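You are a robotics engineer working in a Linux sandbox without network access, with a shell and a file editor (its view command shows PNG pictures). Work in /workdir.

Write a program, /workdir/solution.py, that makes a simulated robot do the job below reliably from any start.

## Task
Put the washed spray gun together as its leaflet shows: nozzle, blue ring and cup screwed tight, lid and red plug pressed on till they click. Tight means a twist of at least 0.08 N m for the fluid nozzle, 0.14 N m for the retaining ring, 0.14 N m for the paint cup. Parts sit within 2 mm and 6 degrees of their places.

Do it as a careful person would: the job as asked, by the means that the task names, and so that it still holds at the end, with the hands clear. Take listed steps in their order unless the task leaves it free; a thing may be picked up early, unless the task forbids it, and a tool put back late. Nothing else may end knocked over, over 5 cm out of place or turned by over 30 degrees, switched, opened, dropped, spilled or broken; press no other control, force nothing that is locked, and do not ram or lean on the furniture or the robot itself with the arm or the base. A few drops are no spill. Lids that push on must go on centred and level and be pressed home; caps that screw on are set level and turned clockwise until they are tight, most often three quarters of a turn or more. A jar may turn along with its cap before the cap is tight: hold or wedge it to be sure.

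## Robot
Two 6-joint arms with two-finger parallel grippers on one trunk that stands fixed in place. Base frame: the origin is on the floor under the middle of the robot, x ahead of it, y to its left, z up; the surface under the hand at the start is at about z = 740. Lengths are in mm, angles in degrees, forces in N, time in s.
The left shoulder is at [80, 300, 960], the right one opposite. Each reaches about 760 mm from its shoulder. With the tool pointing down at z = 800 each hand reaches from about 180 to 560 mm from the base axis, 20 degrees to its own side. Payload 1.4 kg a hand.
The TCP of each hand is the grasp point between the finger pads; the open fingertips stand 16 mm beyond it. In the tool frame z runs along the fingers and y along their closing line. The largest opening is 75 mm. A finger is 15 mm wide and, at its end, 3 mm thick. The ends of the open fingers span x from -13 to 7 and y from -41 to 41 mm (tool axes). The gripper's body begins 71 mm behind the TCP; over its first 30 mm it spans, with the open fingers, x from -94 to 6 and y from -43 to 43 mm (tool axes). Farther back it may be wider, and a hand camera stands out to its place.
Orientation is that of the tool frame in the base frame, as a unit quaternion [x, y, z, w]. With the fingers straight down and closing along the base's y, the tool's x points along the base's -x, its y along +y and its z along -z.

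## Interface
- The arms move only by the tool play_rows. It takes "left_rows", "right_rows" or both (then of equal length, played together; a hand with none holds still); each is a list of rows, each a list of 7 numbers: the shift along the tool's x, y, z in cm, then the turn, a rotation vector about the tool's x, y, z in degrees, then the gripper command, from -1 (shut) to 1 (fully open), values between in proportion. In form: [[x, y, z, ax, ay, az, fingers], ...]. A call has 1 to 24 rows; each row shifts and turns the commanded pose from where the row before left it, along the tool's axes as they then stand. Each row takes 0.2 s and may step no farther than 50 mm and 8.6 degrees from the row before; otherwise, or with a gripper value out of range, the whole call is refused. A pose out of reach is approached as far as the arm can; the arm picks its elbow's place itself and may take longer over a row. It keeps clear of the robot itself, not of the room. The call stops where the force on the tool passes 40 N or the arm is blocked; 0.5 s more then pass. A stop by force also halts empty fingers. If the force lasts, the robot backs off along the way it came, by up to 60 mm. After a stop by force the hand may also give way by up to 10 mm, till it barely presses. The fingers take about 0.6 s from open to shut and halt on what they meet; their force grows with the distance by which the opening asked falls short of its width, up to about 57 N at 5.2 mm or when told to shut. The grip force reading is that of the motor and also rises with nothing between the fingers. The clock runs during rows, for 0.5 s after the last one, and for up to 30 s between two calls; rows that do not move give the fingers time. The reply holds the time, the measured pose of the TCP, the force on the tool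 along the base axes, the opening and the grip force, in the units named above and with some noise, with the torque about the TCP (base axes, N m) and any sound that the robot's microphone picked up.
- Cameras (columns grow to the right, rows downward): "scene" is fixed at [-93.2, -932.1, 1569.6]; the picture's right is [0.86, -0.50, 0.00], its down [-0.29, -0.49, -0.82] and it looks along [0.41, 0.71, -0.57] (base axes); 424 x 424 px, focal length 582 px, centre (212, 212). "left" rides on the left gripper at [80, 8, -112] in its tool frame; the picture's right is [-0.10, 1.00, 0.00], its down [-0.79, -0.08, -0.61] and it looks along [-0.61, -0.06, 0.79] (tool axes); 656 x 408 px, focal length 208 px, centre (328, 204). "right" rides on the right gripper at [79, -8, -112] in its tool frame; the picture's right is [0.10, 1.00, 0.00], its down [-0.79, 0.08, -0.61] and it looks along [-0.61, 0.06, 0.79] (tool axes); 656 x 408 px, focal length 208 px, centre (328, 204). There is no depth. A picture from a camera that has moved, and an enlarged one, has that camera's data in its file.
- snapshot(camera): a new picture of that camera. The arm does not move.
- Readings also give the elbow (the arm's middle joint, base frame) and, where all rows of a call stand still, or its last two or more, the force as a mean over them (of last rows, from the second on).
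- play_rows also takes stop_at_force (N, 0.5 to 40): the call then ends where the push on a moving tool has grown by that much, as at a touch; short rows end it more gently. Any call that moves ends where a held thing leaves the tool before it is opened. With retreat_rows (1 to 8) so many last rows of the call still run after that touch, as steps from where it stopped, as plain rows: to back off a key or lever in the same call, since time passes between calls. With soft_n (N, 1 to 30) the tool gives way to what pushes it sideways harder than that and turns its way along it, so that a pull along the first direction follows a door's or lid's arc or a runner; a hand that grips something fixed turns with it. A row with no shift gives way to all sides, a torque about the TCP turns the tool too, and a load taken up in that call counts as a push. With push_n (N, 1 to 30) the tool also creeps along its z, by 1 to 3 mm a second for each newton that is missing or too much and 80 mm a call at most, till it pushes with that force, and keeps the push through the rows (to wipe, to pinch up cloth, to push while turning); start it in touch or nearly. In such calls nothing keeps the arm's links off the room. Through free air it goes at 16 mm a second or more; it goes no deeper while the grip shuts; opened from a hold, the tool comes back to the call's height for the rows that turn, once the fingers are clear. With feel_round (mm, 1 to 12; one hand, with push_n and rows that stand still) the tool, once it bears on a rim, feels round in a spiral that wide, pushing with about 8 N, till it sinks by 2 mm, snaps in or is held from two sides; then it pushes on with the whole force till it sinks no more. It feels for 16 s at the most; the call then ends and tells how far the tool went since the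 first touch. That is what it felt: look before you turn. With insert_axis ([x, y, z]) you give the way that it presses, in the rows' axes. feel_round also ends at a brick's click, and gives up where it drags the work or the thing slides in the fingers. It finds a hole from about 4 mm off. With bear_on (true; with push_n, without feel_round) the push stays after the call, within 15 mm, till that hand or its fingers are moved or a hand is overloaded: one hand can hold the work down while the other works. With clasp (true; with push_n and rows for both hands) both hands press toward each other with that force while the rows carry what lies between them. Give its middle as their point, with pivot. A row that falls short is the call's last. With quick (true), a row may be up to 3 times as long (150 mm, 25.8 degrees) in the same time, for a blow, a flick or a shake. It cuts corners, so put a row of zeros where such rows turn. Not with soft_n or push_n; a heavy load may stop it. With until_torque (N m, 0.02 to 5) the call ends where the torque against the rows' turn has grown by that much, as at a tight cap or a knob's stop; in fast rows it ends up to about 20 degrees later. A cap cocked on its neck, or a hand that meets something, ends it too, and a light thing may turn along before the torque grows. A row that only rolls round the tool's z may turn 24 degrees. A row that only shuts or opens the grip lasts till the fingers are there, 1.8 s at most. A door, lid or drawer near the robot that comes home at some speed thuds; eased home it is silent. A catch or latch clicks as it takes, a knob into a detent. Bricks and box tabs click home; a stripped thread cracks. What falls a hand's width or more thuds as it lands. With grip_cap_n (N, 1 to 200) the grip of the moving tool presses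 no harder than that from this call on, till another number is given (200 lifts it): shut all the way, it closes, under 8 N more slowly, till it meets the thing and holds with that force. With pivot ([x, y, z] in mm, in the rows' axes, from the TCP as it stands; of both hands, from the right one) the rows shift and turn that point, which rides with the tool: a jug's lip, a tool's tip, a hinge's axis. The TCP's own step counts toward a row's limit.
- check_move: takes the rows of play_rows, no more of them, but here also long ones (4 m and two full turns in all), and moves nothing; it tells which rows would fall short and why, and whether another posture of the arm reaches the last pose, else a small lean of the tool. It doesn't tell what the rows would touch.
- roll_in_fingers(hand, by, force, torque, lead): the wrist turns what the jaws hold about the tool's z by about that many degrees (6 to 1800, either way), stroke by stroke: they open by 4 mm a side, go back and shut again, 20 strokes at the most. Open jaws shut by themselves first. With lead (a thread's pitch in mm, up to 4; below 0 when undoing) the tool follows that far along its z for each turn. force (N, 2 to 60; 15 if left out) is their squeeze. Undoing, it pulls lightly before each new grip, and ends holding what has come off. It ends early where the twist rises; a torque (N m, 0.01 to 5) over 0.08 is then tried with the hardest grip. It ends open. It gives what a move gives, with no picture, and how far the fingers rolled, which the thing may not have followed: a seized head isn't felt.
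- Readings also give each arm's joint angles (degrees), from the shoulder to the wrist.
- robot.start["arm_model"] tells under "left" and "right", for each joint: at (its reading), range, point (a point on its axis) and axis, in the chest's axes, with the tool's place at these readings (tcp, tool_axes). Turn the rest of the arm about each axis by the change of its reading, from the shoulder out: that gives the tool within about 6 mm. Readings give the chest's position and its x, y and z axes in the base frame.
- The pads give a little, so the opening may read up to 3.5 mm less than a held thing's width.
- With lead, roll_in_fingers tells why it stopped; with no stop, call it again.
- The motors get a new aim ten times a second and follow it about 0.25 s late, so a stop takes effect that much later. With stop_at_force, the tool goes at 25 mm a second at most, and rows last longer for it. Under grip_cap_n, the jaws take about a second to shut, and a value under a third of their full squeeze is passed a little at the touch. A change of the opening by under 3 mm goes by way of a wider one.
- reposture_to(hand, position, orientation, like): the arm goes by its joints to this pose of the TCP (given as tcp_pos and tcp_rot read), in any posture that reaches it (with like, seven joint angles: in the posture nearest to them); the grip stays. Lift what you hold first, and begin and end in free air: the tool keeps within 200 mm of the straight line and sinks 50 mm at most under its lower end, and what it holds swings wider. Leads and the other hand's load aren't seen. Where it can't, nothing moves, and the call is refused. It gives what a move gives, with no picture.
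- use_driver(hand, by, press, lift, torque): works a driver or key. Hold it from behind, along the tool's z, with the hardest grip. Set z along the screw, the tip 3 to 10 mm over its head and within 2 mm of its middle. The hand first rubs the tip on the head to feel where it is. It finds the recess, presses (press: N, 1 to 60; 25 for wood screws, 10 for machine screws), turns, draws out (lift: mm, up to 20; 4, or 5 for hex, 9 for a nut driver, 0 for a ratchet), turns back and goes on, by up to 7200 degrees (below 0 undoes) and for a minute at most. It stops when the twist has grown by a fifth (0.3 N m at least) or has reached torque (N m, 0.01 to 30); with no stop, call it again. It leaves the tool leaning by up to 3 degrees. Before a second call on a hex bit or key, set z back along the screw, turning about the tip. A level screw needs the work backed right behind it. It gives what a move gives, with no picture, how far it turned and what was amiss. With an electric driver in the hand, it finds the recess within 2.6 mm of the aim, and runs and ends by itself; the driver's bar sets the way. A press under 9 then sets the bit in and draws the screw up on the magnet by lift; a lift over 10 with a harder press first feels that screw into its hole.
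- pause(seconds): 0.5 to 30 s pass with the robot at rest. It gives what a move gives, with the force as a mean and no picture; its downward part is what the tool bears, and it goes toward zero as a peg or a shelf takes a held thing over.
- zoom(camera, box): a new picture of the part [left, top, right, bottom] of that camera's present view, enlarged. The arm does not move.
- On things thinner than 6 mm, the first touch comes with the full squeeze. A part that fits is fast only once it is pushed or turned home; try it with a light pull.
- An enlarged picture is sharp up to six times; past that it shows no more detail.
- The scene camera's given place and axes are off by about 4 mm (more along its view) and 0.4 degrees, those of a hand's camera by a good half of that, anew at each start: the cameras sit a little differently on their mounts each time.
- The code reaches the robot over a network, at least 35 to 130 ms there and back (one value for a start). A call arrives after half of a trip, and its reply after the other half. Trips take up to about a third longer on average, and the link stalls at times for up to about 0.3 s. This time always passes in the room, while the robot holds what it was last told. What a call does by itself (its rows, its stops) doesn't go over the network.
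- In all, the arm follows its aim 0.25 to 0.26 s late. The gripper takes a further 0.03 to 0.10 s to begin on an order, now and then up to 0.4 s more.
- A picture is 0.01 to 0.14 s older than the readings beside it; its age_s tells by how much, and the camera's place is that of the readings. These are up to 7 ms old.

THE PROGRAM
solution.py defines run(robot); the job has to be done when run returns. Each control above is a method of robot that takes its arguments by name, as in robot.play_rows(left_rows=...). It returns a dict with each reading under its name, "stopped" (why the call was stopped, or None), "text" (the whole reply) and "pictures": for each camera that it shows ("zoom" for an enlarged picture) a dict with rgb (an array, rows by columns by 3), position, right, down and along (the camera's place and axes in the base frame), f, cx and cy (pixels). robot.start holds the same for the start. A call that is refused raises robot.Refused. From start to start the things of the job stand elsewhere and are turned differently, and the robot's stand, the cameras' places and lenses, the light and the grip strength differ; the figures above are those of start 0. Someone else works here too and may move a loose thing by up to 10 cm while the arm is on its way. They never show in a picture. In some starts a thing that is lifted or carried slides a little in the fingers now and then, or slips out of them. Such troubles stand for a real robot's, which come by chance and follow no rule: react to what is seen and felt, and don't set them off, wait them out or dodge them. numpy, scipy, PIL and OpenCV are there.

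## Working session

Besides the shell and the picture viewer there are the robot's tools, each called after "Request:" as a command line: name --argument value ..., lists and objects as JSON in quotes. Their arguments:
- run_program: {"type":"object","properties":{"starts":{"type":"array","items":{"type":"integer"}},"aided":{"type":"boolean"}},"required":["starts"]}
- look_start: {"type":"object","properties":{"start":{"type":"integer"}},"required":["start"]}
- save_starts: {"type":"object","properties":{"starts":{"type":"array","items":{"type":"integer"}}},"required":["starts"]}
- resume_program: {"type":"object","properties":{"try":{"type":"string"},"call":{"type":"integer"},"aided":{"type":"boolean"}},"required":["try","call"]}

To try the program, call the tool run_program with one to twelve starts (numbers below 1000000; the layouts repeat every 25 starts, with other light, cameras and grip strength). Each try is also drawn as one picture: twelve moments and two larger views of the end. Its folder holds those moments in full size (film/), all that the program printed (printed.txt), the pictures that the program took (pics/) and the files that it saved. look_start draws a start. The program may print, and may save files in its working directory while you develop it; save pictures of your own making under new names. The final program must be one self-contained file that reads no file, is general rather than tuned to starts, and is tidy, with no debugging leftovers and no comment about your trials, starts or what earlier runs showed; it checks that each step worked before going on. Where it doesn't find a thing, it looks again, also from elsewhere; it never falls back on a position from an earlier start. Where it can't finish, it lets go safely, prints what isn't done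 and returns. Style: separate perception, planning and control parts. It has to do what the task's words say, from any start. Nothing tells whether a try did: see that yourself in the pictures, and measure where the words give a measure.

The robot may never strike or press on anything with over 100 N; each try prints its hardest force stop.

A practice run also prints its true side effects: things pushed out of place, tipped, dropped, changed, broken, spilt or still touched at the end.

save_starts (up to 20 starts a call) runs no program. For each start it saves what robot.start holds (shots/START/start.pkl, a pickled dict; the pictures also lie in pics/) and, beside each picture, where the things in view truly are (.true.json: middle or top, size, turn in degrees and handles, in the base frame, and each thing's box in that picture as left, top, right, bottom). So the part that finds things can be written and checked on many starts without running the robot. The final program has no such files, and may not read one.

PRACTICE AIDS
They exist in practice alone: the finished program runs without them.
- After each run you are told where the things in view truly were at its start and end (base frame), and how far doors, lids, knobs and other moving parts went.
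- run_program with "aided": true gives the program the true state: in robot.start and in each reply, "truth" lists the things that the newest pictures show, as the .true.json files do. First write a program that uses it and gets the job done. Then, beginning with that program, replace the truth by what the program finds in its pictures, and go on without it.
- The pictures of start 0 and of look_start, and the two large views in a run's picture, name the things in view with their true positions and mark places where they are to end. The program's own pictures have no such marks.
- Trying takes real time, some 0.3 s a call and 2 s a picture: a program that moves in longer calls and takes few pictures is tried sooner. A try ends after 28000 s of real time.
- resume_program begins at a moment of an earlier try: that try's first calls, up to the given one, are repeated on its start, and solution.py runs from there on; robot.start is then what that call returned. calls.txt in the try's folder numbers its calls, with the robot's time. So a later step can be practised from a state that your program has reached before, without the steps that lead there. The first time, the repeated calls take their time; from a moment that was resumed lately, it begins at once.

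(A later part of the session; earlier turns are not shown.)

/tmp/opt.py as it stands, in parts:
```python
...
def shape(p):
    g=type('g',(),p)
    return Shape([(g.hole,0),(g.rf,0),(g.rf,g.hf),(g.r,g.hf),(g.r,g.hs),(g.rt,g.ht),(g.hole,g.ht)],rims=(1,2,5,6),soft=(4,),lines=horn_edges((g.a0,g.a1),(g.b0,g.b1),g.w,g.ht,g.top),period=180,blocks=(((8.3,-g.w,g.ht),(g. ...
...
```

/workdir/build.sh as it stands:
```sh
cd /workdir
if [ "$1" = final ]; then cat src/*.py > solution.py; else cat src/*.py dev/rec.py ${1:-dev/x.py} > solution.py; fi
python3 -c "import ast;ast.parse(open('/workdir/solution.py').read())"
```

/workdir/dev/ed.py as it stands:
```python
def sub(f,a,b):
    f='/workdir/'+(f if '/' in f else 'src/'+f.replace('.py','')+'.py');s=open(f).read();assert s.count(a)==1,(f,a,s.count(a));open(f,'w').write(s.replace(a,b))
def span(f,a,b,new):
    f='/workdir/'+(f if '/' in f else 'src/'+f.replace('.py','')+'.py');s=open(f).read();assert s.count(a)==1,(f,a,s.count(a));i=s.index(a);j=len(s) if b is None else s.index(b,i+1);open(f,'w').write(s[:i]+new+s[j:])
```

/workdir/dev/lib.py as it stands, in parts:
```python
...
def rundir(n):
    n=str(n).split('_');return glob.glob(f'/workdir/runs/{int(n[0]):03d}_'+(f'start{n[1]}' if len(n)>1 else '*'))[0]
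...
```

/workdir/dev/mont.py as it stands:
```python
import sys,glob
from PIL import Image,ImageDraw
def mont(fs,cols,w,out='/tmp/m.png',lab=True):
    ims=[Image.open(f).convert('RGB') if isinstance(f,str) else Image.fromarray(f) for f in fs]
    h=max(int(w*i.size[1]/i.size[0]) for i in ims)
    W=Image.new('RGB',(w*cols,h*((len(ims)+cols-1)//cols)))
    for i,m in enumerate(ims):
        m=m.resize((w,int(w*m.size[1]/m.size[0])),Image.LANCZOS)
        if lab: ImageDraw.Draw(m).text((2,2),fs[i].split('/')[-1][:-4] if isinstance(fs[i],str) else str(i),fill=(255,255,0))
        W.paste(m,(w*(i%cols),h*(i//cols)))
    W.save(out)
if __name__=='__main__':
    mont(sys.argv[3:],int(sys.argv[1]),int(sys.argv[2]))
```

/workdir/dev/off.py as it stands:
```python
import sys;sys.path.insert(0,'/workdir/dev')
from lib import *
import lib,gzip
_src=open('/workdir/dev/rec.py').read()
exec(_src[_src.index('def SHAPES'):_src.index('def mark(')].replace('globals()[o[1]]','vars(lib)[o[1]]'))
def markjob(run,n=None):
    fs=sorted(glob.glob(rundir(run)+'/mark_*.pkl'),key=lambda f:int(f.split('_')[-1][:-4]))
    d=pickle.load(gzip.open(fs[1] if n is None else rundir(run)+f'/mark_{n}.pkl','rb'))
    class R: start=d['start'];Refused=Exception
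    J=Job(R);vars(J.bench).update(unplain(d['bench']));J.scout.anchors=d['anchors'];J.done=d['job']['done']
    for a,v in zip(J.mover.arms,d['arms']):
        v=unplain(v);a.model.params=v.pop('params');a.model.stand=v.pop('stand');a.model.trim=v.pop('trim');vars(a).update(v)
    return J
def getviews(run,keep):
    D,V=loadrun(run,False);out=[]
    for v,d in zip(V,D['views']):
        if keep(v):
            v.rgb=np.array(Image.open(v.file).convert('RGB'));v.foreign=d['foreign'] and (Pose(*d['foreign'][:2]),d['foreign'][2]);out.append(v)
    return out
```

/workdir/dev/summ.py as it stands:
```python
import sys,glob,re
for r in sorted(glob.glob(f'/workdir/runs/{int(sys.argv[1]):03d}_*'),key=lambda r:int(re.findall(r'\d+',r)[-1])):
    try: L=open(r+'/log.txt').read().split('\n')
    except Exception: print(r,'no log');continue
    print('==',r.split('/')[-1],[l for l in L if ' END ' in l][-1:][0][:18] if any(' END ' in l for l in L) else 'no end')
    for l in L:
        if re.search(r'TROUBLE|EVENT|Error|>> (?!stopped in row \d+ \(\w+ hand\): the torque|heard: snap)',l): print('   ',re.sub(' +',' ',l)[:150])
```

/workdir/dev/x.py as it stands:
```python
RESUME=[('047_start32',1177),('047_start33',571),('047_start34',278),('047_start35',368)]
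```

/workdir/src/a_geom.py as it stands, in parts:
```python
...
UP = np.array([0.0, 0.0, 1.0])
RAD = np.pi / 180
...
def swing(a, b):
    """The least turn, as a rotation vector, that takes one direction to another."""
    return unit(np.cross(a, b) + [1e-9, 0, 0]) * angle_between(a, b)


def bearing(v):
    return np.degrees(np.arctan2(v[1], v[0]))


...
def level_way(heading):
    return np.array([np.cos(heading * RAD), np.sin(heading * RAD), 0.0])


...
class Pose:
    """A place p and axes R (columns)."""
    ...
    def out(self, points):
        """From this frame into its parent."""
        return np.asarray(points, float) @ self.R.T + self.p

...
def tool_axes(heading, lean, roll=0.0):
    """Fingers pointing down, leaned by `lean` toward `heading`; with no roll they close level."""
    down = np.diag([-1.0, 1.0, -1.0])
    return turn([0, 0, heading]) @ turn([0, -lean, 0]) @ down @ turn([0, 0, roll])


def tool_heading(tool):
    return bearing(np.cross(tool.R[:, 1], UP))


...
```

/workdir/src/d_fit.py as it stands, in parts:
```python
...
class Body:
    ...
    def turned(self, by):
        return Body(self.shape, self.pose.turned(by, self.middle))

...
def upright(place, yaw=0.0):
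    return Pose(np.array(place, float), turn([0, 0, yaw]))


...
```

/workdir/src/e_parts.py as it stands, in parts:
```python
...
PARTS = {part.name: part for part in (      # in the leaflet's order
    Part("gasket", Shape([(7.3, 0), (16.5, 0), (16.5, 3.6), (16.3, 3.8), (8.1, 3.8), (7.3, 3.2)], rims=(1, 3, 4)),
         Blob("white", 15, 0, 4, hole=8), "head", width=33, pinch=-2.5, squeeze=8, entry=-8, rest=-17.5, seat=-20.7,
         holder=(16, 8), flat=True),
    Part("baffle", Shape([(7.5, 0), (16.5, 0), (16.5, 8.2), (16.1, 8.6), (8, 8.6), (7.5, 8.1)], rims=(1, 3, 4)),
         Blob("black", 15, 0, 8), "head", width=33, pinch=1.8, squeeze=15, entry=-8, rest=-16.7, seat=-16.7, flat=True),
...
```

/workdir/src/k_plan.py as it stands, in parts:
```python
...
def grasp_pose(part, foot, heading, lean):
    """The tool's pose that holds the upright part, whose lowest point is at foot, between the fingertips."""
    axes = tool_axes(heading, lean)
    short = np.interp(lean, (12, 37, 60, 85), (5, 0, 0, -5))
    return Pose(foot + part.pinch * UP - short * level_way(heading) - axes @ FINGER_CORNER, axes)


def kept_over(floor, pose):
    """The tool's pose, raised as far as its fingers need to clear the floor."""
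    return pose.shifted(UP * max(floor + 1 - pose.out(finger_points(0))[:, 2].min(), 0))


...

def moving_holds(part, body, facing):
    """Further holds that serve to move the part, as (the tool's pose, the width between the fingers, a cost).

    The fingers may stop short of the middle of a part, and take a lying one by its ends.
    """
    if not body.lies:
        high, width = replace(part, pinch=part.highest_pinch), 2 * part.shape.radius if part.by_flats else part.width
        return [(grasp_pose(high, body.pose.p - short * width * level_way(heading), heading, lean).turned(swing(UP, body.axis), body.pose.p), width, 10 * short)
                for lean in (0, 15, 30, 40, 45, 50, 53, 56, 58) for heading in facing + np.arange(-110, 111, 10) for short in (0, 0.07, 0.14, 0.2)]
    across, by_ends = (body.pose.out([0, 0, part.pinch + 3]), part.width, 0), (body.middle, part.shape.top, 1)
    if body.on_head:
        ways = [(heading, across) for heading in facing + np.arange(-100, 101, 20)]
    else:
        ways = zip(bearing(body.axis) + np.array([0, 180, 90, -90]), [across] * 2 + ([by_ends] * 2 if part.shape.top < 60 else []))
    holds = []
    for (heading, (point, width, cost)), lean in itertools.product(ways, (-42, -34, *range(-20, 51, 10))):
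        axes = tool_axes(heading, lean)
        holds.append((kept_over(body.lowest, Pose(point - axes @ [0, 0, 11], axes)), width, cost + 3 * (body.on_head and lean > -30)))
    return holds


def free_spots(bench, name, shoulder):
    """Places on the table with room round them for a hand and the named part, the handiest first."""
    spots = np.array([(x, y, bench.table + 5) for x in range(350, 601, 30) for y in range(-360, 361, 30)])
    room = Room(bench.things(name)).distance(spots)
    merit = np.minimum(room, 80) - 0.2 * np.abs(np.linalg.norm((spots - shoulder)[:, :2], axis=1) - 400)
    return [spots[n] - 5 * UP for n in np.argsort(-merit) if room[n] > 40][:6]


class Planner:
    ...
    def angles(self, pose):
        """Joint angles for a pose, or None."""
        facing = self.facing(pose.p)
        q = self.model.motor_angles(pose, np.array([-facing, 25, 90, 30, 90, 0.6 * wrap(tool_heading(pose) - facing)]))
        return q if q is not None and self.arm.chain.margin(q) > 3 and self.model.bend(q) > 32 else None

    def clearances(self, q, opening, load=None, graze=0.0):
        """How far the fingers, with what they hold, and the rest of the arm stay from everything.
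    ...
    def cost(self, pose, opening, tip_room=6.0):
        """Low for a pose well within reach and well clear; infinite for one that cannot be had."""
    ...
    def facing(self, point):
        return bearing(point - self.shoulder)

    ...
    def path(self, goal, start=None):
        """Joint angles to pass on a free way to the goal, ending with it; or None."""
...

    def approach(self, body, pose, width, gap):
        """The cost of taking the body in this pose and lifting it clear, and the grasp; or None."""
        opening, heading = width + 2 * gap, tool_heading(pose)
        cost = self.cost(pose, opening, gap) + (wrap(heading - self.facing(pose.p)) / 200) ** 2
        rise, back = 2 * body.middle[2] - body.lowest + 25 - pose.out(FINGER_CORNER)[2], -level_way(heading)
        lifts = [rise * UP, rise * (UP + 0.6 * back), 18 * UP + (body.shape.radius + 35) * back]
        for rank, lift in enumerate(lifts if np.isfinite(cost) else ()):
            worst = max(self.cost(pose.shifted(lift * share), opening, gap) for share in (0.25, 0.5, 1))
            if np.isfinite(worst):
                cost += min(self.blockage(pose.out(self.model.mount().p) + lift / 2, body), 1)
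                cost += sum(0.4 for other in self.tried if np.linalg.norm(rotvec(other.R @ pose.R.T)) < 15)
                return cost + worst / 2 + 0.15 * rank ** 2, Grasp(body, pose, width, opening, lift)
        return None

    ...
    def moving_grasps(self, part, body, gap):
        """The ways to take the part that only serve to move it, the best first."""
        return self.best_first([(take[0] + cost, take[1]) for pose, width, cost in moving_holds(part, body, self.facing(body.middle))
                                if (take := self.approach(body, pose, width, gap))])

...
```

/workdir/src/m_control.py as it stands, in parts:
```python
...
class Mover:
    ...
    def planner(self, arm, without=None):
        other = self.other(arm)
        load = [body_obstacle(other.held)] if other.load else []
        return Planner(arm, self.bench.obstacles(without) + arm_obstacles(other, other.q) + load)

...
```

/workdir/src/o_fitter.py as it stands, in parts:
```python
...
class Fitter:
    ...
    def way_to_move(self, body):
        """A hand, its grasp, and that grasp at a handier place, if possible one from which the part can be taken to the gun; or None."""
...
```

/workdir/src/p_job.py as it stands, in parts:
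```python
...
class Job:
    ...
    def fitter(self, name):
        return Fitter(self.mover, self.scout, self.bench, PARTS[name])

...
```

View /workdir/runs/048_start33/film.png

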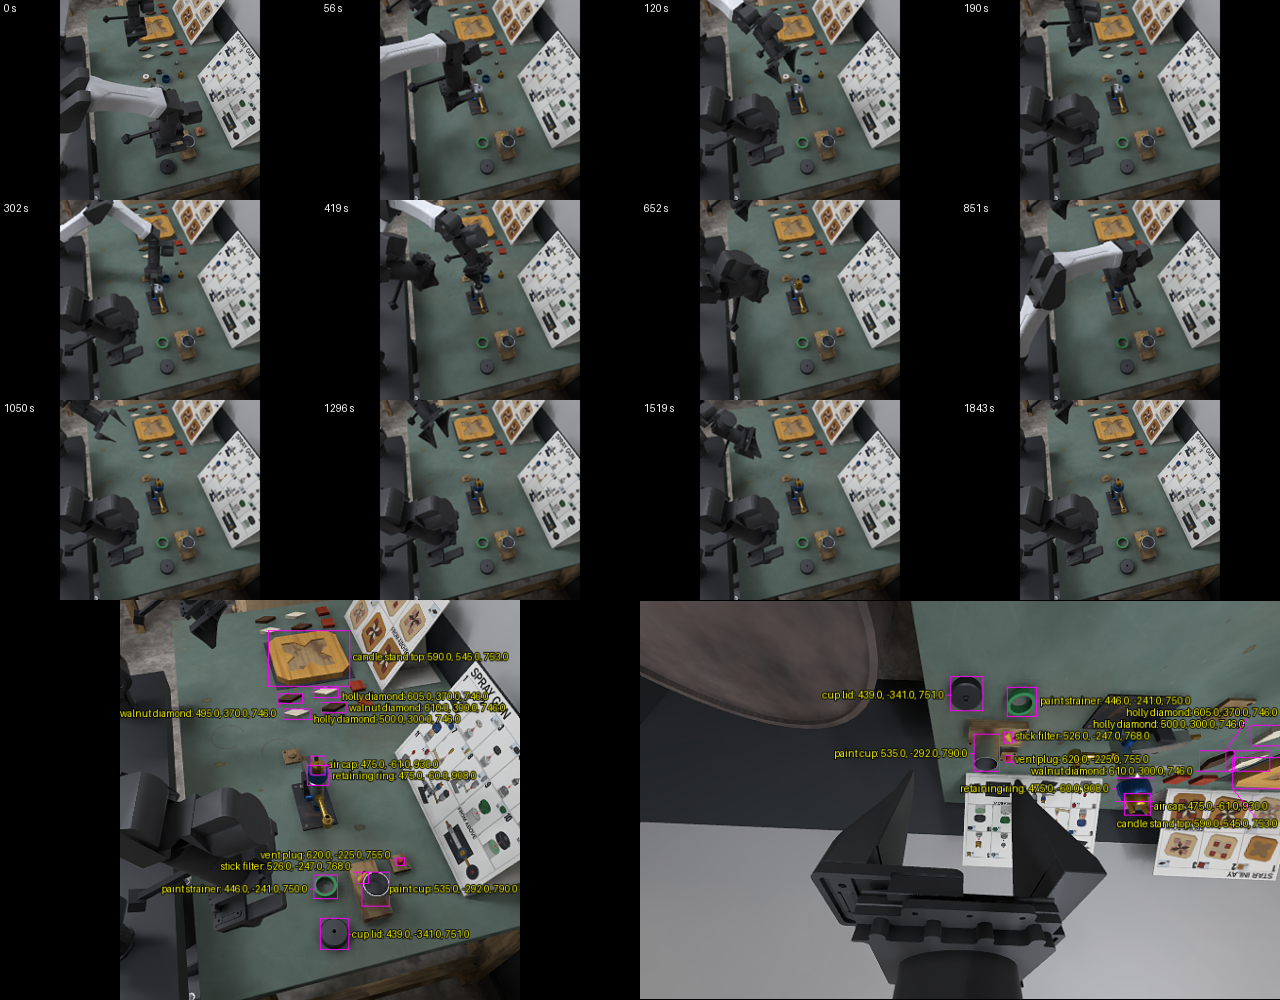

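```bash
cd /workdir && cat dev/lib.py | head -40; ls runs/048_start33/*.pkl runs/051_start32/*.pkl; cat > dev/tmove.py <<'EOF'
import sys;sys.path.insert(0,'/workdir/dev')
from off import *
import time
def lying(name,p,h,t=90):
    b=Body(PARTS[name].shape,upright(np.array(p,float)));return Body(b.shape,b.pose.turned(swing(UP,np.sin(t*RAD)*level_way(h)+np.cos(t*RAD)*UP),b.pose.p))
for run,n,name,p,h in (('48_33',635,'filter',[532.8,-239.2,762.8],-148),('51_32',1231,'plug',[671.6,-231.3,741.7],-143)):
    fs=sorted(int(f.split('_')[-1][:-4]) for f in glob.glob(rundir(run)+'/mark_*.pkl'));J=markjob(run,fs[1])
    b=lying(name,p,h);J.bench.loose[name]=b;F=J.fitter(name);arm=J.mover.arms[1];P=F.planner(arm)
    print(name,'facing',P.facing(b.middle),[ (o.pose.p.round(),np.round(o.half)) for o in J.bench.clutter if np.linalg.norm(o.pose.p-b.middle)<120])
    for pose,w,c in moving_holds(F.part,b,P.facing(b.middle)):
        q=P.angles(pose)
        if q is not None: print(round(tool_heading(pose)),round(np.degrees(np.arctan2(pose.R[:,2]@level_way(tool_heading(pose)),-pose.R[2,2]))),w,np.round(P.clearances(q,w+4,graze=4),1),round(P.cost(pose,w+4,2),2),P.approach(b,pose,w,2) is not None)
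    t=time.time();print(F.way_to_move(b) is not None,time.time()-t)
EOF
python3 dev/tmove.py
```

```text
import glob,pickle,json,os,sys,time
_ns=globals()
for _f in sorted(glob.glob('/workdir/src/*.py')): exec(compile(open(_f).read(),_f,'exec'),_ns)
from PIL import Image
np.set_printoptions(precision=2,suppress=True,linewidth=200)
sys.path.insert(0,'/workdir/dev')
from mont import mont
def lastrun(): return sorted(glob.glob('/workdir/runs/*'))[-1]
def rundir(n):
    n=str(n).split('_');return glob.glob(f'/workdir/runs/{int(n[0]):03d}_'+(f'start{n[1]}' if len(n)>1 else '*'))[0]
def truth(s):
    T={}
    for c in ('scene','left','right'):
        d=json.load(open(f'/workdir/shots/{s}/pics/000_{c}.true.json'))
        for t in (d if isinstance(d,list) else d['things']): T[t['name']]=t
    return T
def loadrun(n,imgs=True):
    run=rundir(n);D=pickle.load(open(run+'/log.pkl','rb'));fs=[f for f in sorted(glob.glob(run+'/pics/*.png'),key=lambda f:int(os.path.basename(f).split('_')[0])) if not os.path.basename(f).startswith('000_') and 'scene' not in f]
    fs=fs[len(fs)-len(D['views']):];V=[]
    for d,f in zip(D['views'],fs):
        v=View(np.array(Image.open(f).convert('RGB')) if imgs else None,d['f'],d['centre'],d['hand'],d['q'],d['slack'],d['opening'],Pose(*d['tool']),Pose(*d['camera']));v.file=f;v.call=d['call'];V.append(v)
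    return D,V
def draw(v,bodies,others=(),col=(255,0,255),up=1,crop=None):
    im=cv2.resize(v.rgb,None,fx=up,fy=up,interpolation=cv2.INTER_CUBIC)
    for b in bodies:
        _,px,_=seen_outline(v,b,.7,[o for o in list(others)+list(bodies) if o is not b])
        for p in (px+.5)*up-.5: cv2.circle(im,tuple(np.round(p*16).astype(int).tolist()),16,col,-1,cv2.LINE_AA,4)
    if crop:
        c,d=v.project(bodies[0].middle);r=crop*v.f/d*up;c=c*up
        im=cv2.warpAffine(im,np.array([[1,0,r-c[0]],[0,1,r-c[1]]]),(int(2*r),int(2*r)))
    return im
NAMES={'gasket':'head gasket','baffle':'air baffle','nozzle':'fluid nozzle','air cap':'air cap','ring':'retaining ring','filter':'stick filter','cup':'paint cup','strainer':'paint strainer','lid':'cup lid','plug':'vent plug'}
def survey(s,level=True):
    D,V=loadrun(f'24_{s}');C=pickle.load(open(f'/workdir/cache/cal{s}.pkl','rb'))
    for v,c in zip(V,C['views']): v.tool,v.camera=Pose(*c[:2]),Pose(*c[2:])
    if level:
        T=pickle.load(open(f'/workdir/cache/tab{s}.pkl','rb'));st=C['stand']=Pose(*T['stand']);C['table']=T['table'];C['X']=st.out(C['X']);C['P']={}
        for h in HANDS: C['P'][h]=p=Palette.__new__(Palette);vars(p).update(T['P'][h])
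        for v in V: v.tool,v.camera=st@v.tool,st@v.camera
    return V,C
runs/048_start33/log.pkl
runs/048_start33/mark_1026.pkl
runs/048_start33/mark_571.pkl
runs/048_start33/mark_636.pkl
runs/048_start33/mark_701.pkl
runs/048_start33/mark_766.pkl
runs/048_start33/mark_831.pkl
runs/048_start33/mark_896.pkl
runs/048_start33/mark_961.pkl
runs/051_start32/log.pkl
runs/051_start32/mark_1177.pkl
runs/051_start32/mark_1232.pkl
runs/051_start32/mark_1287.pkl
runs/051_start32/mark_1342.pkl
runs/051_start32/mark_1397.pkl
runs/051_start32/mark_1452.pkl
filter facing 6.6061354205684495 [(array([ 536., -273.,  746.]), array([68., 41., 11.])), (array([ 617., -226.,  741.]), array([24., 26.,  6.]))]
32 0 12 [-8.5  9.5] inf False
32 10 12 [-14.   10.6] inf False
32 20 12 [-16.    8.6] inf False
32 30 12 [-13.1   4. ] inf False
32 40 12 [-8.4  3.9] inf False
32 50 12 [-4.8 10.3] inf False
-58 -10 28.0 [-24.5   1.5] inf False
-58 0 28.0 [-20.8   9.5] inf False
-58 10 28.0 [-15.  -2.] inf False
-58 20 28.0 [ -8.3 -20.6] inf False
-58 30 28.0 [ -0.9 -17.5] inf False
-58 40 28.0 [  5.2 -17. ] inf False
-58 50 28.0 [  5.2 -15.1] inf False
False 1.1661486625671387
plug facing 5.974820762140571 [(array([ 616., -225.,  741.]), array([23., 24.,  6.]))]
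37 40 14 [ 0.7 15.5] 0.98 True
37 50 14 [ 1.6 -9.7] inf False
True 2.460282564163208
```

```bash
cd /workdir && python3 - <<'EOF'
import sys;sys.path.insert(0,'dev')
from ed import *
span('k_plan',"def moving_holds(","def free_spots",'''def moving_holds(part, body, facing):
    """Further holds that serve to move the part, each as: the tool's pose, the width that the fingers shut to, what more they need, a cost.

    The fingers may stop short of the middle of a part, and take a lying one by its ends, or askew and turn it as they shut.
    """
    if not body.lies:
        high, width = replace(part, pinch=part.highest_pinch), 2 * part.shape.radius if part.by_flats else part.width
        return [(grasp_pose(high, body.pose.p - short * width * level_way(heading), heading, lean).turned(swing(UP, body.axis), body.pose.p), width, 0, 10 * short)
                for lean in (0, 15, 30, 40, 45, 50, 53, 56, 58) for heading in facing + np.arange(-110, 111, 10) for short in (0, 0.07, 0.14, 0.2)]
    length, waist = part.shape.top, body.pose.out([0, 0, part.pinch + 3])
    if body.on_head:
        ways = [(heading, waist, part.width, 0, 0) for heading in facing + np.arange(-100, 101, 20)]
    else:
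        ways = [(bearing(body.axis) + way + askew, waist, part.width, 20 * np.tan(abs(askew) * RAD), abs(askew) / 12)
                for way in (0, 180) for askew in (0, -13, 13, -26, 26, -39, 39)]
        ways += [(bearing(body.axis) + way, body.middle, length, 0, 1) for way in (90, -90) if length < 60]
    holds = []
    for (heading, point, width, more, cost), lean in itertools.product(ways, (-42, -34, *range(-20, 31, 10), 37, 43, 50)):
        axes = tool_axes(heading, lean)
        holds.append((kept_over(body.lowest, Pose(point - axes @ [0, 0, 11], axes)), width, more, cost + 3 * (body.on_head and lean > -30)))
    return holds


''')
sub('k_plan','''    def approach(self, body, pose, width, gap):''','''    def approach(self, body, pose, width, gap, more=0.0):''')
sub('k_plan',"opening, heading = width + 2 * gap, tool_heading(pose)","opening, heading = width + more + 2 * gap, tool_heading(pose)")
sub('k_plan',"""for pose, width, cost in moving_holds(part, body, self.facing(body.middle))
                                if (take := self.approach(body, pose, width, gap))])""","""for pose, width, more, cost in moving_holds(part, body, self.facing(body.middle))
                                if (take := self.approach(body, pose, width, gap, more))])""")
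sub('dev/tmove.py',"for pose,w,c in moving_holds(F.part,b,P.facing(b.middle)):\n        q=P.angles(pose)\n        if q is not None:","for pose,w,m,c in moving_holds(F.part,b,P.facing(b.middle)):\n        q=P.angles(pose);w+=m\n        if q is not None and min(P.clearances(q,w+4,graze=4))>-3:")
EOF
python3 dev/tmove.py
```

```text
filter facing 6.6061354205684495 [(array([ 536., -273.,  746.]), array([68., 41., 11.])), (array([ 617., -226.,  741.]), array([24., 26.,  6.]))]
45 0 16.617363822511262 [-2.2 10. ] inf False
58 -10 21.754651771317228 [ 2.7 19.6] 0.77 True
58 0 21.754651771317228 [ 2.3 11.9] 0.28 True
58 10 21.754651771317228 [-2.4 10.6] inf False
71 -10 28.19568066390014 [ 4.2 17.6] 0.22 True
71 0 28.19568066390014 [ 4.9 15. ] 0.16 True
True 2.6426327228546143
plug facing 5.974820762140571 [(array([ 616., -225.,  741.]), array([23., 24.,  6.]))]
37 43 14.0 [1.  8.1] 0.85 True
24 37 18.617363822511262 [ 1.2 22.8] 0.51 True
24 43 18.617363822511262 [1.8 8.1] 0.47 True
11 37 23.754651771317228 [ 3.4 22.8] 0.2 True
11 43 23.754651771317228 [3.9 8.1] 0.46 True
-2 37 30.19568066390014 [ 2.4 22.8] 0.21 True
-2 43 30.19568066390014 [2.9 8.1] 0.46 True
True 2.3207597732543945
```

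```bash
cd /workdir && echo "RESUME=None" > dev/x.py && sh build.sh && df -h /workdir | tail -1 && du -sh runs
```

```text
/dev/vda        252G  8.4G   73G  11% /
6.0G	runs
```

Request:
run_program --starts '[111,112,113,114,116,117,118,119,121,122]'

```text
start 111: the program ran to its end; ended at 1253 s after 779 calls; force stops 0; side effects: none; picture: runs/052_start111/film.png
truly, at the start (base frame, mm): head gasket middle [455.0, 142.0, 758.0], turned -90.0 degrees; air baffle middle [577.0, 155.0, 744.0], turned -79.0 degrees; air cap middle [529.0, 95.0, 757.0], turned -55.0 degrees; stick filter middle [535.0, -235.0, 765.0], turned -90.0 degrees; paint strainer middle [357.0, -142.0, 750.0], turned -118.0 degrees; fluid nozzle middle [437.0, 90.0, 751.0], turned -121.0 degrees; retaining ring middle [637.0, 198.0, 752.0], turned -86.0 degrees; paint cup middle [535.0, -290.0, 790.0], turned -90.0 degrees; cup lid middle [322.0, -270.0, 751.0], turned -96.0 degrees; vent plug middle [620.0, -225.0, 755.0], turned -90.0 degrees; holly diamond middle [500.0, 300.0, 746.0], turned -7.0 degrees; walnut diamond middle [495.0, 370.0, 746.0], turned 5.0 degrees; walnut diamond middle [610.0, 300.0, 746.0], turned 3.0 degrees; holly diamond middle [605.0, 370.0, 746.0], turned -4.0 degrees; padauk square middle [705.0, 295.0, 746.0], turned -95.0 degrees; candle stand top middle [590.0, 545.0, 753.0], turned -90.0 degrees
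truly, at the end (base frame, mm): air baffle middle [475.0, -60.0, 908.0], turned -112.0 degrees; air cap middle [475.0, -60.0, 930.0], turned -92.0 degrees; retaining ring middle [475.0, -60.0, 908.0], turned -117.0 degrees; paint cup middle [475.0, -145.0, 899.0], turned -84.0 degrees; cup lid middle [475.0, -145.0, 946.0], turned -83.0 degrees; vent plug middle [475.0, -145.0, 960.0], turned -78.0 degrees; walnut diamond middle [495.0, 370.0, 746.0], turned 5.0 degrees; holly diamond middle [500.0, 300.0, 746.0], turned -7.0 degrees; holly diamond middle [605.0, 370.0, 746.0], turned -4.0 degrees; walnut diamond middle [610.0, 300.0, 746.0], turned 3.0 degrees; candle stand top middle [590.0, 545.0, 753.0], turned -90.0 degrees
done 10

start 112: the program ran to its end; ended at 1650 s after 861 calls; force stops 0; side effects: none; picture: runs/052_start112/film.png
truly, at the start (base frame, mm): head gasket middle [455.0, 142.0, 758.0], turned -90.0 degrees; air baffle middle [383.0, 98.0, 744.0], turned -129.0 degrees; air cap middle [654.0, 73.0, 757.0], turned -104.0 degrees; stick filter middle [535.0, -235.0, 765.0], turned -90.0 degrees; paint strainer middle [366.0, -197.0, 750.0], turned -84.0 degrees; fluid nozzle middle [630.0, 214.0, 751.0], turned -72.0 degrees; retaining ring middle [547.0, 158.0, 752.0], turned -116.0 degrees; paint cup middle [535.0, -290.0, 790.0], turned -90.0 degrees; cup lid middle [381.0, -333.0, 751.0], turned -66.0 degrees; vent plug middle [620.0, -225.0, 755.0], turned -90.0 degrees; holly diamond middle [500.0, 300.0, 746.0], turned -7.0 degrees; walnut diamond middle [495.0, 370.0, 746.0], turned 5.0 degrees; walnut diamond middle [610.0, 300.0, 746.0], turned 3.0 degrees; holly diamond middle [605.0, 370.0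, 746.0], turned -4.0 degrees; padauk square middle [705.0, 295.0, 746.0], turned -95.0 degrees; candle stand top middle [590.0, 545.0, 753.0], turned -90.0 degrees
truly, at the end (base frame, mm): air cap middle [475.0, -60.0, 930.0], turned -91.0 degrees; retaining ring middle [475.0, -60.0, 908.0], turned -136.0 degrees; paint cup middle [475.0, -145.0, 899.0], turned -88.0 degrees; cup lid middle [475.0, -145.0, 946.0], turned -38.0 degrees; vent plug middle [475.0, -145.0, 960.0], turned -79.0 degrees; walnut diamond middle [495.0, 370.0, 746.0], turned 5.0 degrees; holly diamond middle [500.0, 300.0, 746.0], turned -7.0 degrees; holly diamond middle [605.0, 370.0, 746.0], turned -4.0 degrees; walnut diamond middle [610.0, 300.0, 746.0], turned 3.0 degrees; candle stand top middle [590.0, 545.0, 753.0], turned -90.0 degrees
Could not fit the air cap: the air cap is not where it was
done 10

start 113: the program ran to its end; ended at 1354 s after 816 calls; force stops 0; side effects: none; picture: runs/052_start113/film.png
truly, at the start (base frame, mm): head gasket middle [455.0, 142.0, 758.0], turned -90.0 degrees; air baffle middle [346.0, 89.0, 744.0], turned -70.0 degrees; air cap middle [560.0, 63.0, 757.0], turned -111.0 degrees; stick filter middle [535.0, -235.0, 765.0], turned -90.0 degrees; paint strainer middle [366.0, -110.0, 750.0], turned -66.0 degrees; fluid nozzle middle [514.0, 220.0, 751.0], turned -75.0 degrees; retaining ring middle [653.0, 147.0, 752.0], turned -126.0 degrees; paint cup middle [535.0, -290.0, 790.0], turned -90.0 degrees; cup lid middle [368.0, -300.0, 751.0], turned -82.0 degrees; vent plug middle [620.0, -225.0, 755.0], turned -90.0 degrees; holly diamond middle [500.0, 300.0, 746.0], turned -7.0 degrees; walnut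 diamond middle [495.0, 370.0, 746.0], turned 5.0 degrees; walnut diamond middle [610.0, 300.0, 746.0], turned 3.0 degrees; holly diamond middle [605.0, 370.0, 746.0], turned -4.0 degrees; padauk square middle [705.0, 295.0, 746.0], turned -95.0 degrees; candle stand top middle [590.0, 545.0, 753.0], turned -90.0 degrees
truly, at the end (base frame, mm): air cap middle [476.0, -60.0, 930.0], turned -91.0 degrees; retaining ring middle [475.0, -60.0, 908.0], turned -166.0 degrees; paint cup middle [475.0, -145.0, 898.0], turned -87.0 degrees; cup lid middle [475.0, -145.0, 946.0], turned -60.0 degrees; vent plug middle [475.0, -145.0, 960.0], turned -81.0 degrees; walnut diamond middle [495.0, 370.0, 746.0], turned 5.0 degrees; holly diamond middle [500.0, 300.0, 746.0], turned -7.0 degrees; holly diamond middle [605.0, 370.0, 746.0], turned -4.0 degrees; walnut diamond middle [610.0, 300.0, 746.0], turned 3.0 degrees; candle stand top middle [590.0, 545.0, 753.0], turned -90.0 degrees
Could not fit the air cap: the air cap is not where it was
done 10

start 114: the program ran to its end; ended at 1276 s after 787 calls; force stops 0; side effects: none; picture: runs/052_start114/film.png
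truly, at the start (base frame, mm): head gasket middle [455.0, 142.0, 758.0], turned -90.0 degrees; air baffle middle [534.0, 179.0, 744.0], turned -94.0 degrees; air cap middle [549.0, 121.0, 757.0], turned -82.0 degrees; stick filter middle [535.0, -235.0, 765.0], turned -90.0 degrees; paint strainer middle [413.0, -143.0, 750.0], turned -75.0 degrees; fluid nozzle middle [610.0, 91.0, 751.0], turned -111.0 degrees; retaining ring middle [656.0, 182.0, 752.0], turned -113.0 degrees; paint cup middle [535.0, -290.0, 790.0], turned -90.0 degrees; cup lid middle [332.0, -279.0, 751.0], turned -91.0 degrees; vent plug middle [620.0, -225.0, 755.0], turned -90.0 degrees; holly diamond middle [500.0, 300.0, 746.0], turned -7.0 degrees; walnut diamond middle [495.0, 370.0, 746.0], turned 5.0 degrees; walnut diamond middle [610.0, 300.0, 746.0], turned 3.0 degrees; holly diamond middle [605.0, 370.0, 746.0], turned -4.0 degrees; padauk square middle [705.0, 295.0, 746.0], turned -95.0 degrees; candle stand top middle [590.0, 545.0, 753.0], turned -90.0 degrees
truly, at the end (base frame, mm): air cap middle [476.0, -61.0, 930.0], turned -90.0 degrees; retaining ring middle [475.0, -60.0, 908.0], turned -143.0 degrees; paint cup middle [475.0, -145.0, 898.0], turned -84.0 degrees; cup lid middle [475.0, -145.0, 946.0], turned -76.0 degrees; vent plug middle [475.0, -145.0, 960.0], turned -80.0 degrees; walnut diamond middle [495.0, 370.0, 746.0], turned 5.0 degrees; holly diamond middle [500.0, 300.0, 746.0], turned -7.0 degrees; holly diamond middle [605.0, 370.0, 746.0], turned -4.0 degrees; walnut diamond middle [610.0, 300.0, 746.0], turned 3.0 degrees; candle stand top middle [590.0, 545.0, 753.0], turned -90.0 degrees
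Could not fit the strainer: the strainer is not where it was
done 10

start 116: the program ran to its end; ended at 1259 s after 739 calls; force stops 0; side effects: none; picture: runs/052_start116/film.png
truly, at the start (base frame, mm): head gasket middle [455.0, 142.0, 758.0], turned -90.0 degrees; air baffle middle [364.0, 201.0, 744.0], turned -54.0 degrees; air cap middle [396.0, 107.0, 757.0], turned -64.0 degrees; stick filter middle [535.0, -235.0, 765.0], turned -90.0 degrees; paint strainer middle [396.0, -158.0, 750.0], turned -107.0 degrees; fluid nozzle middle [545.0, 205.0, 751.0], turned -69.0 degrees; retaining ring middle [543.0, 126.0, 752.0], turned -63.0 degrees; paint cup middle [535.0, -290.0, 790.0], turned -90.0 degrees; cup lid middle [363.0, -279.0, 751.0], turned -117.0 degrees; vent plug middle [620.0, -225.0, 755.0], turned -90.0 degrees; holly diamond middle [500.0, 300.0, 746.0], turned -7.0 degrees; walnut diamond middle [495.0, 370.0, 746.0], turned 5.0 degrees; walnut diamond middle [610.0, 300.0, 746.0], turned 3.0 degrees; holly diamond middle [605.0, 370.0, 746.0], turned -4.0 degrees; padauk square middle [705.0, 295.0, 746.0], turned -95.0 degrees; candle stand top middle [590.0, 545.0, 753.0], turned -90.0 degrees
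truly, at the end (base frame, mm): head gasket middle [475.0, -60.0, 902.0], turned -109.0 degrees; air cap middle [475.0, -60.0, 930.0], turned -90.0 degrees; fluid nozzle middle [475.0, -60.0, 925.0], turned -72.0 degrees; retaining ring middle [475.0, -60.0, 908.0], turned -74.0 degrees; paint cup middle [475.0, -145.0, 899.0], turned -85.0 degrees; cup lid middle [475.0, -145.0, 946.0], turned -100.0 degrees; vent plug middle [475.0, -145.0, 960.0], turned -84.0 degrees; walnut diamond middle [495.0, 370.0, 746.0], turned 5.0 degrees; holly diamond middle [500.0, 300.0, 746.0], turned -7.0 degrees; holly diamond middle [605.0, 370.0, 746.0], turned -4.0 degrees; walnut diamond middle [610.0, 300.0, 746.0], turned 3.0 degrees; candle stand top middle [590.0, 545.0, 753.0], turned -90.0 degrees
done 10

start 117: the program ran to its end; ended at 1462 s after 877 calls; force stops 0; side effects: none; picture: runs/052_start117/film.png
truly, at the start (base frame, mm): head gasket middle [455.0, 142.0, 758.0], turned -90.0 degrees; air baffle middle [460.0, 213.0, 744.0], turned -80.0 degrees; air cap middle [400.0, 107.0, 757.0], turned -124.0 degrees; stick filter middle [535.0, -235.0, 765.0], turned -90.0 degrees; paint strainer middle [397.0, -191.0, 750.0], turned -71.0 degrees; fluid nozzle middle [550.0, 177.0, 751.0], turned -55.0 degrees; retaining ring middle [619.0, 112.0, 752.0], turned -122.0 degrees; paint cup middle [535.0, -290.0, 790.0], turned -90.0 degrees; cup lid middle [365.0, -276.0, 751.0], turned -114.0 degrees; vent plug middle [620.0, -225.0, 755.0], turned -90.0 degrees; holly diamond middle [500.0, 300.0, 746.0], turned -7.0 degrees; walnut diamond middle [495.0, 370.0, 746.0], turned 5.0 degrees; walnut diamond middle [610.0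, 300.0, 746.0], turned 3.0 degrees; holly diamond middle [605.0, 370.0, 746.0], turned -4.0 degrees; padauk square middle [705.0, 295.0, 746.0], turned -95.0 degrees; candle stand top middle [590.0, 545.0, 753.0], turned -90.0 degrees
truly, at the end (base frame, mm): air cap middle [475.0, -61.0, 930.0], turned -90.0 degrees; retaining ring middle [475.0, -60.0, 908.0], turned -121.0 degrees; paint cup middle [475.0, -145.0, 899.0], turned -85.0 degrees; cup lid middle [475.0, -145.0, 946.0], turned -98.0 degrees; vent plug middle [475.0, -145.0, 960.0], turned -82.0 degrees; walnut diamond middle [495.0, 370.0, 746.0], turned 5.0 degrees; holly diamond middle [500.0, 300.0, 746.0], turned -7.0 degrees; holly diamond middle [605.0, 370.0, 746.0], turned -4.0 degrees; walnut diamond middle [610.0, 300.0, 746.0], turned 3.0 degrees; candle stand top middle [590.0, 545.0, 753.0], turned -90.0 degrees
Could not fit the ring: the part slipped out of the fingers
done 10

start 118: the program ran to its end; ended at 1442 s after 859 calls; force stops 0; side effects: none; picture: runs/052_start118/film.png
truly, at the start (base frame, mm): head gasket middle [455.0, 42.0, 758.0], turned -90.0 degrees; air baffle middle [404.0, 101.0, 744.0], turned -82.0 degrees; air cap middle [605.0, -51.0, 757.0], turned -123.0 degrees; stick filter middle [535.0, -335.0, 765.0], turned -90.0 degrees; paint strainer middle [539.0, -255.0, 750.0], turned -78.0 degrees; fluid nozzle middle [528.0, 125.0, 751.0], turned -117.0 degrees; retaining ring middle [592.0, 24.0, 752.0], turned -84.0 degrees; paint cup middle [535.0, -390.0, 790.0], turned -90.0 degrees; cup lid middle [331.0, -306.0, 751.0], turned -63.0 degrees; vent plug middle [620.0, -325.0, 755.0], turned -90.0 degrees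; walnut diamond middle [495.0, 270.0, 746.0], turned 5.0 degrees; holly diamond middle [500.0, 200.0, 746.0], turned -7.0 degrees; holly diamond middle [605.0, 270.0, 746.0], turned -4.0 degrees; walnut diamond middle [610.0, 200.0, 746.0], turned 3.0 degrees; candle stand top middle [590.0, 445.0, 753.0], turned -90.0 degrees; padauk square middle [705.0, 273.0, 746.0], turned -88.0 degrees
truly, at the end (base frame, mm): air cap middle [475.0, -160.0, 930.0], turned -90.0 degrees; retaining ring middle [475.0, -160.0, 908.0], turned -122.0 degrees; paint cup middle [475.0, -245.0, 898.0], turned -86.0 degrees; cup lid middle [475.0, -245.0, 946.0], turned -42.0 degrees; vent plug middle [475.0, -245.0, 960.0], turned -80.0 degrees; walnut diamond middle [495.0, 270.0, 746.0], turned 5.0 degrees; holly diamond middle [500.0, 200.0, 746.0], turned -7.0 degrees; candle stand top middle [590.0, 445.0, 753.0], turned -90.0 degrees; holly diamond middle [605.0, 270.0, 746.0], turned -4.0 degrees; walnut diamond middle [610.0, 200.0, 746.0], turned 3.0 degrees; holly diamond middle [500.0, 625.0, 746.0], turned -7.0 degrees
Could not fit the strainer: the part slipped out of the fingers
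done 10

start 119: the program ran to its end; ended at 1268 s after 738 calls; force stops 0; side effects: none; picture: runs/052_start119/film.png
truly, at the start (base frame, mm): head gasket middle [455.0, 142.0, 758.0], turned -90.0 degrees; air baffle middle [510.0, 85.0, 744.0], turned -105.0 degrees; air cap middle [567.0, 97.0, 757.0], turned -112.0 degrees; stick filter middle [535.0, -235.0, 765.0], turned -90.0 degrees; paint strainer middle [450.0, -187.0, 750.0], turned -118.0 degrees; fluid nozzle middle [395.0, 148.0, 751.0], turned -50.0 degrees; retaining ring middle [619.0, 183.0, 752.0], turned -105.0 degrees; paint cup middle [535.0, -290.0, 790.0], turned -90.0 degrees; cup lid middle [339.0, -202.0, 751.0], turned -92.0 degrees; vent plug middle [620.0, -225.0, 755.0], turned -90.0 degrees; holly diamond middle [500.0, 300.0, 746.0], turned -7.0 degrees; walnut diamond middle [495.0, 370.0, 746.0], turned 5.0 degrees; walnut diamond middle [610.0, 300.0, 746.0], turned 3.0 degrees; holly diamond middle [605.0, 370.0, 746.0], turned -4.0 degrees; padauk square middle [705.0, 295.0, 746.0], turned -95.0 degrees; candle stand top middle [590.0, 545.0, 753.0], turned -90.0 degrees
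truly, at the end (base frame, mm): air cap middle [475.0, -61.0, 930.0], turned -90.0 degrees; retaining ring middle [475.0, -60.0, 908.0], turned -133.0 degrees; paint cup middle [475.0, -145.0, 898.0], turned -85.0 degrees; cup lid middle [475.0, -145.0, 946.0], turned -87.0 degrees; vent plug middle [475.0, -145.0, 960.0], turned -86.0 degrees; walnut diamond middle [495.0, 370.0, 746.0], turned 5.0 degrees; holly diamond middle [500.0, 300.0, 746.0], turned -7.0 degrees; holly diamond middle [605.0, 370.0, 746.0], turned -4.0 degrees; walnut diamond middle [610.0, 300.0, 746.0], turned 3.0 degrees; candle stand top middle [590.0, 545.0, 753.0], turned -90.0 degrees
Could not fit the baffle: a pose is out of reach
done 10

start 121: the program ran to its end; ended at 1419 s after 856 calls; force stops 0; side effects: none; picture: runs/052_start121/film.png
truly, at the start (base frame, mm): head gasket middle [455.0, 142.0, 758.0], turned -90.0 degrees; air baffle middle [359.0, 119.0, 744.0], turned -68.0 degrees; air cap middle [527.0, 118.0, 757.0], turned -88.0 degrees; stick filter middle [535.0, -235.0, 765.0], turned -90.0 degrees; paint strainer middle [371.0, -183.0, 750.0], turned -91.0 degrees; fluid nozzle middle [553.0, 205.0, 751.0], turned -88.0 degrees; retaining ring middle [599.0, 143.0, 752.0], turned -78.0 degrees; paint cup middle [535.0, -290.0, 790.0], turned -90.0 degrees; cup lid middle [367.0, -272.0, 751.0], turned -85.0 degrees; vent plug middle [620.0, -225.0, 755.0], turned -90.0 degrees; holly diamond middle [500.0, 300.0, 746.0], turned -7.0 degrees; walnut diamond middle [495.0, 370.0, 746.0], turned 5.0 degrees; walnut diamond middle [610.0, 300.0, 746.0], turned 3.0 degrees; holly diamond middle [605.0, 370.0, 746.0], turned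 -4.0 degrees; padauk square middle [705.0, 295.0, 746.0], turned -95.0 degrees; candle stand top middle [590.0, 545.0, 753.0], turned -90.0 degrees
truly, at the end (base frame, mm): air cap middle [475.0, -61.0, 930.0], turned -90.0 degrees; retaining ring middle [475.0, -60.0, 908.0], turned -96.0 degrees; paint cup middle [475.0, -145.0, 899.0], turned -70.0 degrees; cup lid middle [475.0, -145.0, 946.0], turned -69.0 degrees; vent plug middle [475.0, -145.0, 960.0], turned -87.0 degrees; walnut diamond middle [495.0, 370.0, 746.0], turned 5.0 degrees; holly diamond middle [500.0, 300.0, 746.0], turned -7.0 degrees; holly diamond middle [605.0, 370.0, 746.0], turned -4.0 degrees; walnut diamond middle [610.0, 300.0, 746.0], turned 3.0 degrees; candle stand top middle [590.0, 545.0, 753.0], turned -90.0 degrees
done 10

start 122: the program ran to its end; ended at 1423 s after 817 calls; force stops 0; side effects: none; picture: runs/052_start122/film.png
truly, at the start (base frame, mm): head gasket middle [455.0, 142.0, 758.0], turned -90.0 degrees; air baffle middle [549.0, 231.0, 744.0], turned -106.0 degrees; air cap middle [599.0, 22.0, 757.0], turned -106.0 degrees; stick filter middle [535.0, -235.0, 765.0], turned -90.0 degrees; paint strainer middle [389.0, -158.0, 750.0], turned -102.0 degrees; fluid nozzle middle [403.0, 223.0, 751.0], turned -74.0 degrees; retaining ring middle [527.0, 113.0, 752.0], turned -124.0 degrees; paint cup middle [535.0, -290.0, 790.0], turned -90.0 degrees; cup lid middle [372.0, -303.0, 751.0], turned -69.0 degrees; vent plug middle [620.0, -225.0, 755.0], turned -90.0 degrees; holly diamond middle [500.0, 300.0, 746.0], turned -7.0 degrees; walnut diamond middle [495.0, 370.0, 746.0], turned 5.0 degrees; walnut diamond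 middle [610.0, 300.0, 746.0], turned 3.0 degrees; holly diamond middle [605.0, 370.0, 746.0], turned -4.0 degrees; padauk square middle [705.0, 295.0, 746.0], turned -95.0 degrees; candle stand top middle [590.0, 545.0, 753.0], turned -90.0 degrees
truly, at the end (base frame, mm): air cap middle [475.0, -61.0, 930.0], turned -90.0 degrees; retaining ring middle [475.0, -60.0, 908.0], turned -102.0 degrees; paint cup middle [475.0, -145.0, 899.0], turned -87.0 degrees; cup lid middle [475.0, -145.0, 946.0], turned -49.0 degrees; vent plug middle [475.0, -145.0, 960.0], turned -80.0 degrees; walnut diamond middle [495.0, 370.0, 746.0], turned 5.0 degrees; holly diamond middle [500.0, 300.0, 746.0], turned -7.0 degrees; holly diamond middle [605.0, 370.0, 746.0], turned -4.0 degrees; walnut diamond middle [610.0, 300.0, 746.0], turned 3.0 degrees; candle stand top middle [590.0, 545.0, 753.0], turned -90.0 degrees
Could not fit the filter: the fingers do not get round the filter
done 10
```

```bash
cd /workdir; python3 dev/summ.py 52 | grep -v "sank and bears\|changed by as much"
```

```text
== 052_start111  779 END cpu 166 [
== 052_start112  861 END cpu 541 [
     285 !! TROUBLE air cap the air cap is not where it was
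== 052_start113  816 END cpu 170 [
     290 !! TROUBLE air cap the air cap is not where it was
== 052_start114  787 END cpu 167 [
     600 !! TROUBLE strainer the strainer is not where it was
== 052_start116  739 END cpu 181 [
== 052_start117  877 END cpu 178 [
     396 EVENT slip ['']
     396 >> stopped in row 8 (left hand): the held thing left the tool
     396 !! TROUBLE ring the part slipped out of the fingers
== 052_start118  859 END cpu 194 [
     686 EVENT slip ['']
     686 >> heard: thud
     686 >> stopped in row 8 (right hand): the held thing left the tool
     686 !! TROUBLE strainer the part slipped out of the fingers
== 052_start119  738 END cpu 169 [
     143 !! TROUBLE baffle a pose is out of reach
== 052_start121  856 END cpu 170 [
== 052_start122  817 END cpu 217 [
     471 !! TROUBLE filter the fingers do not get round the filter
```

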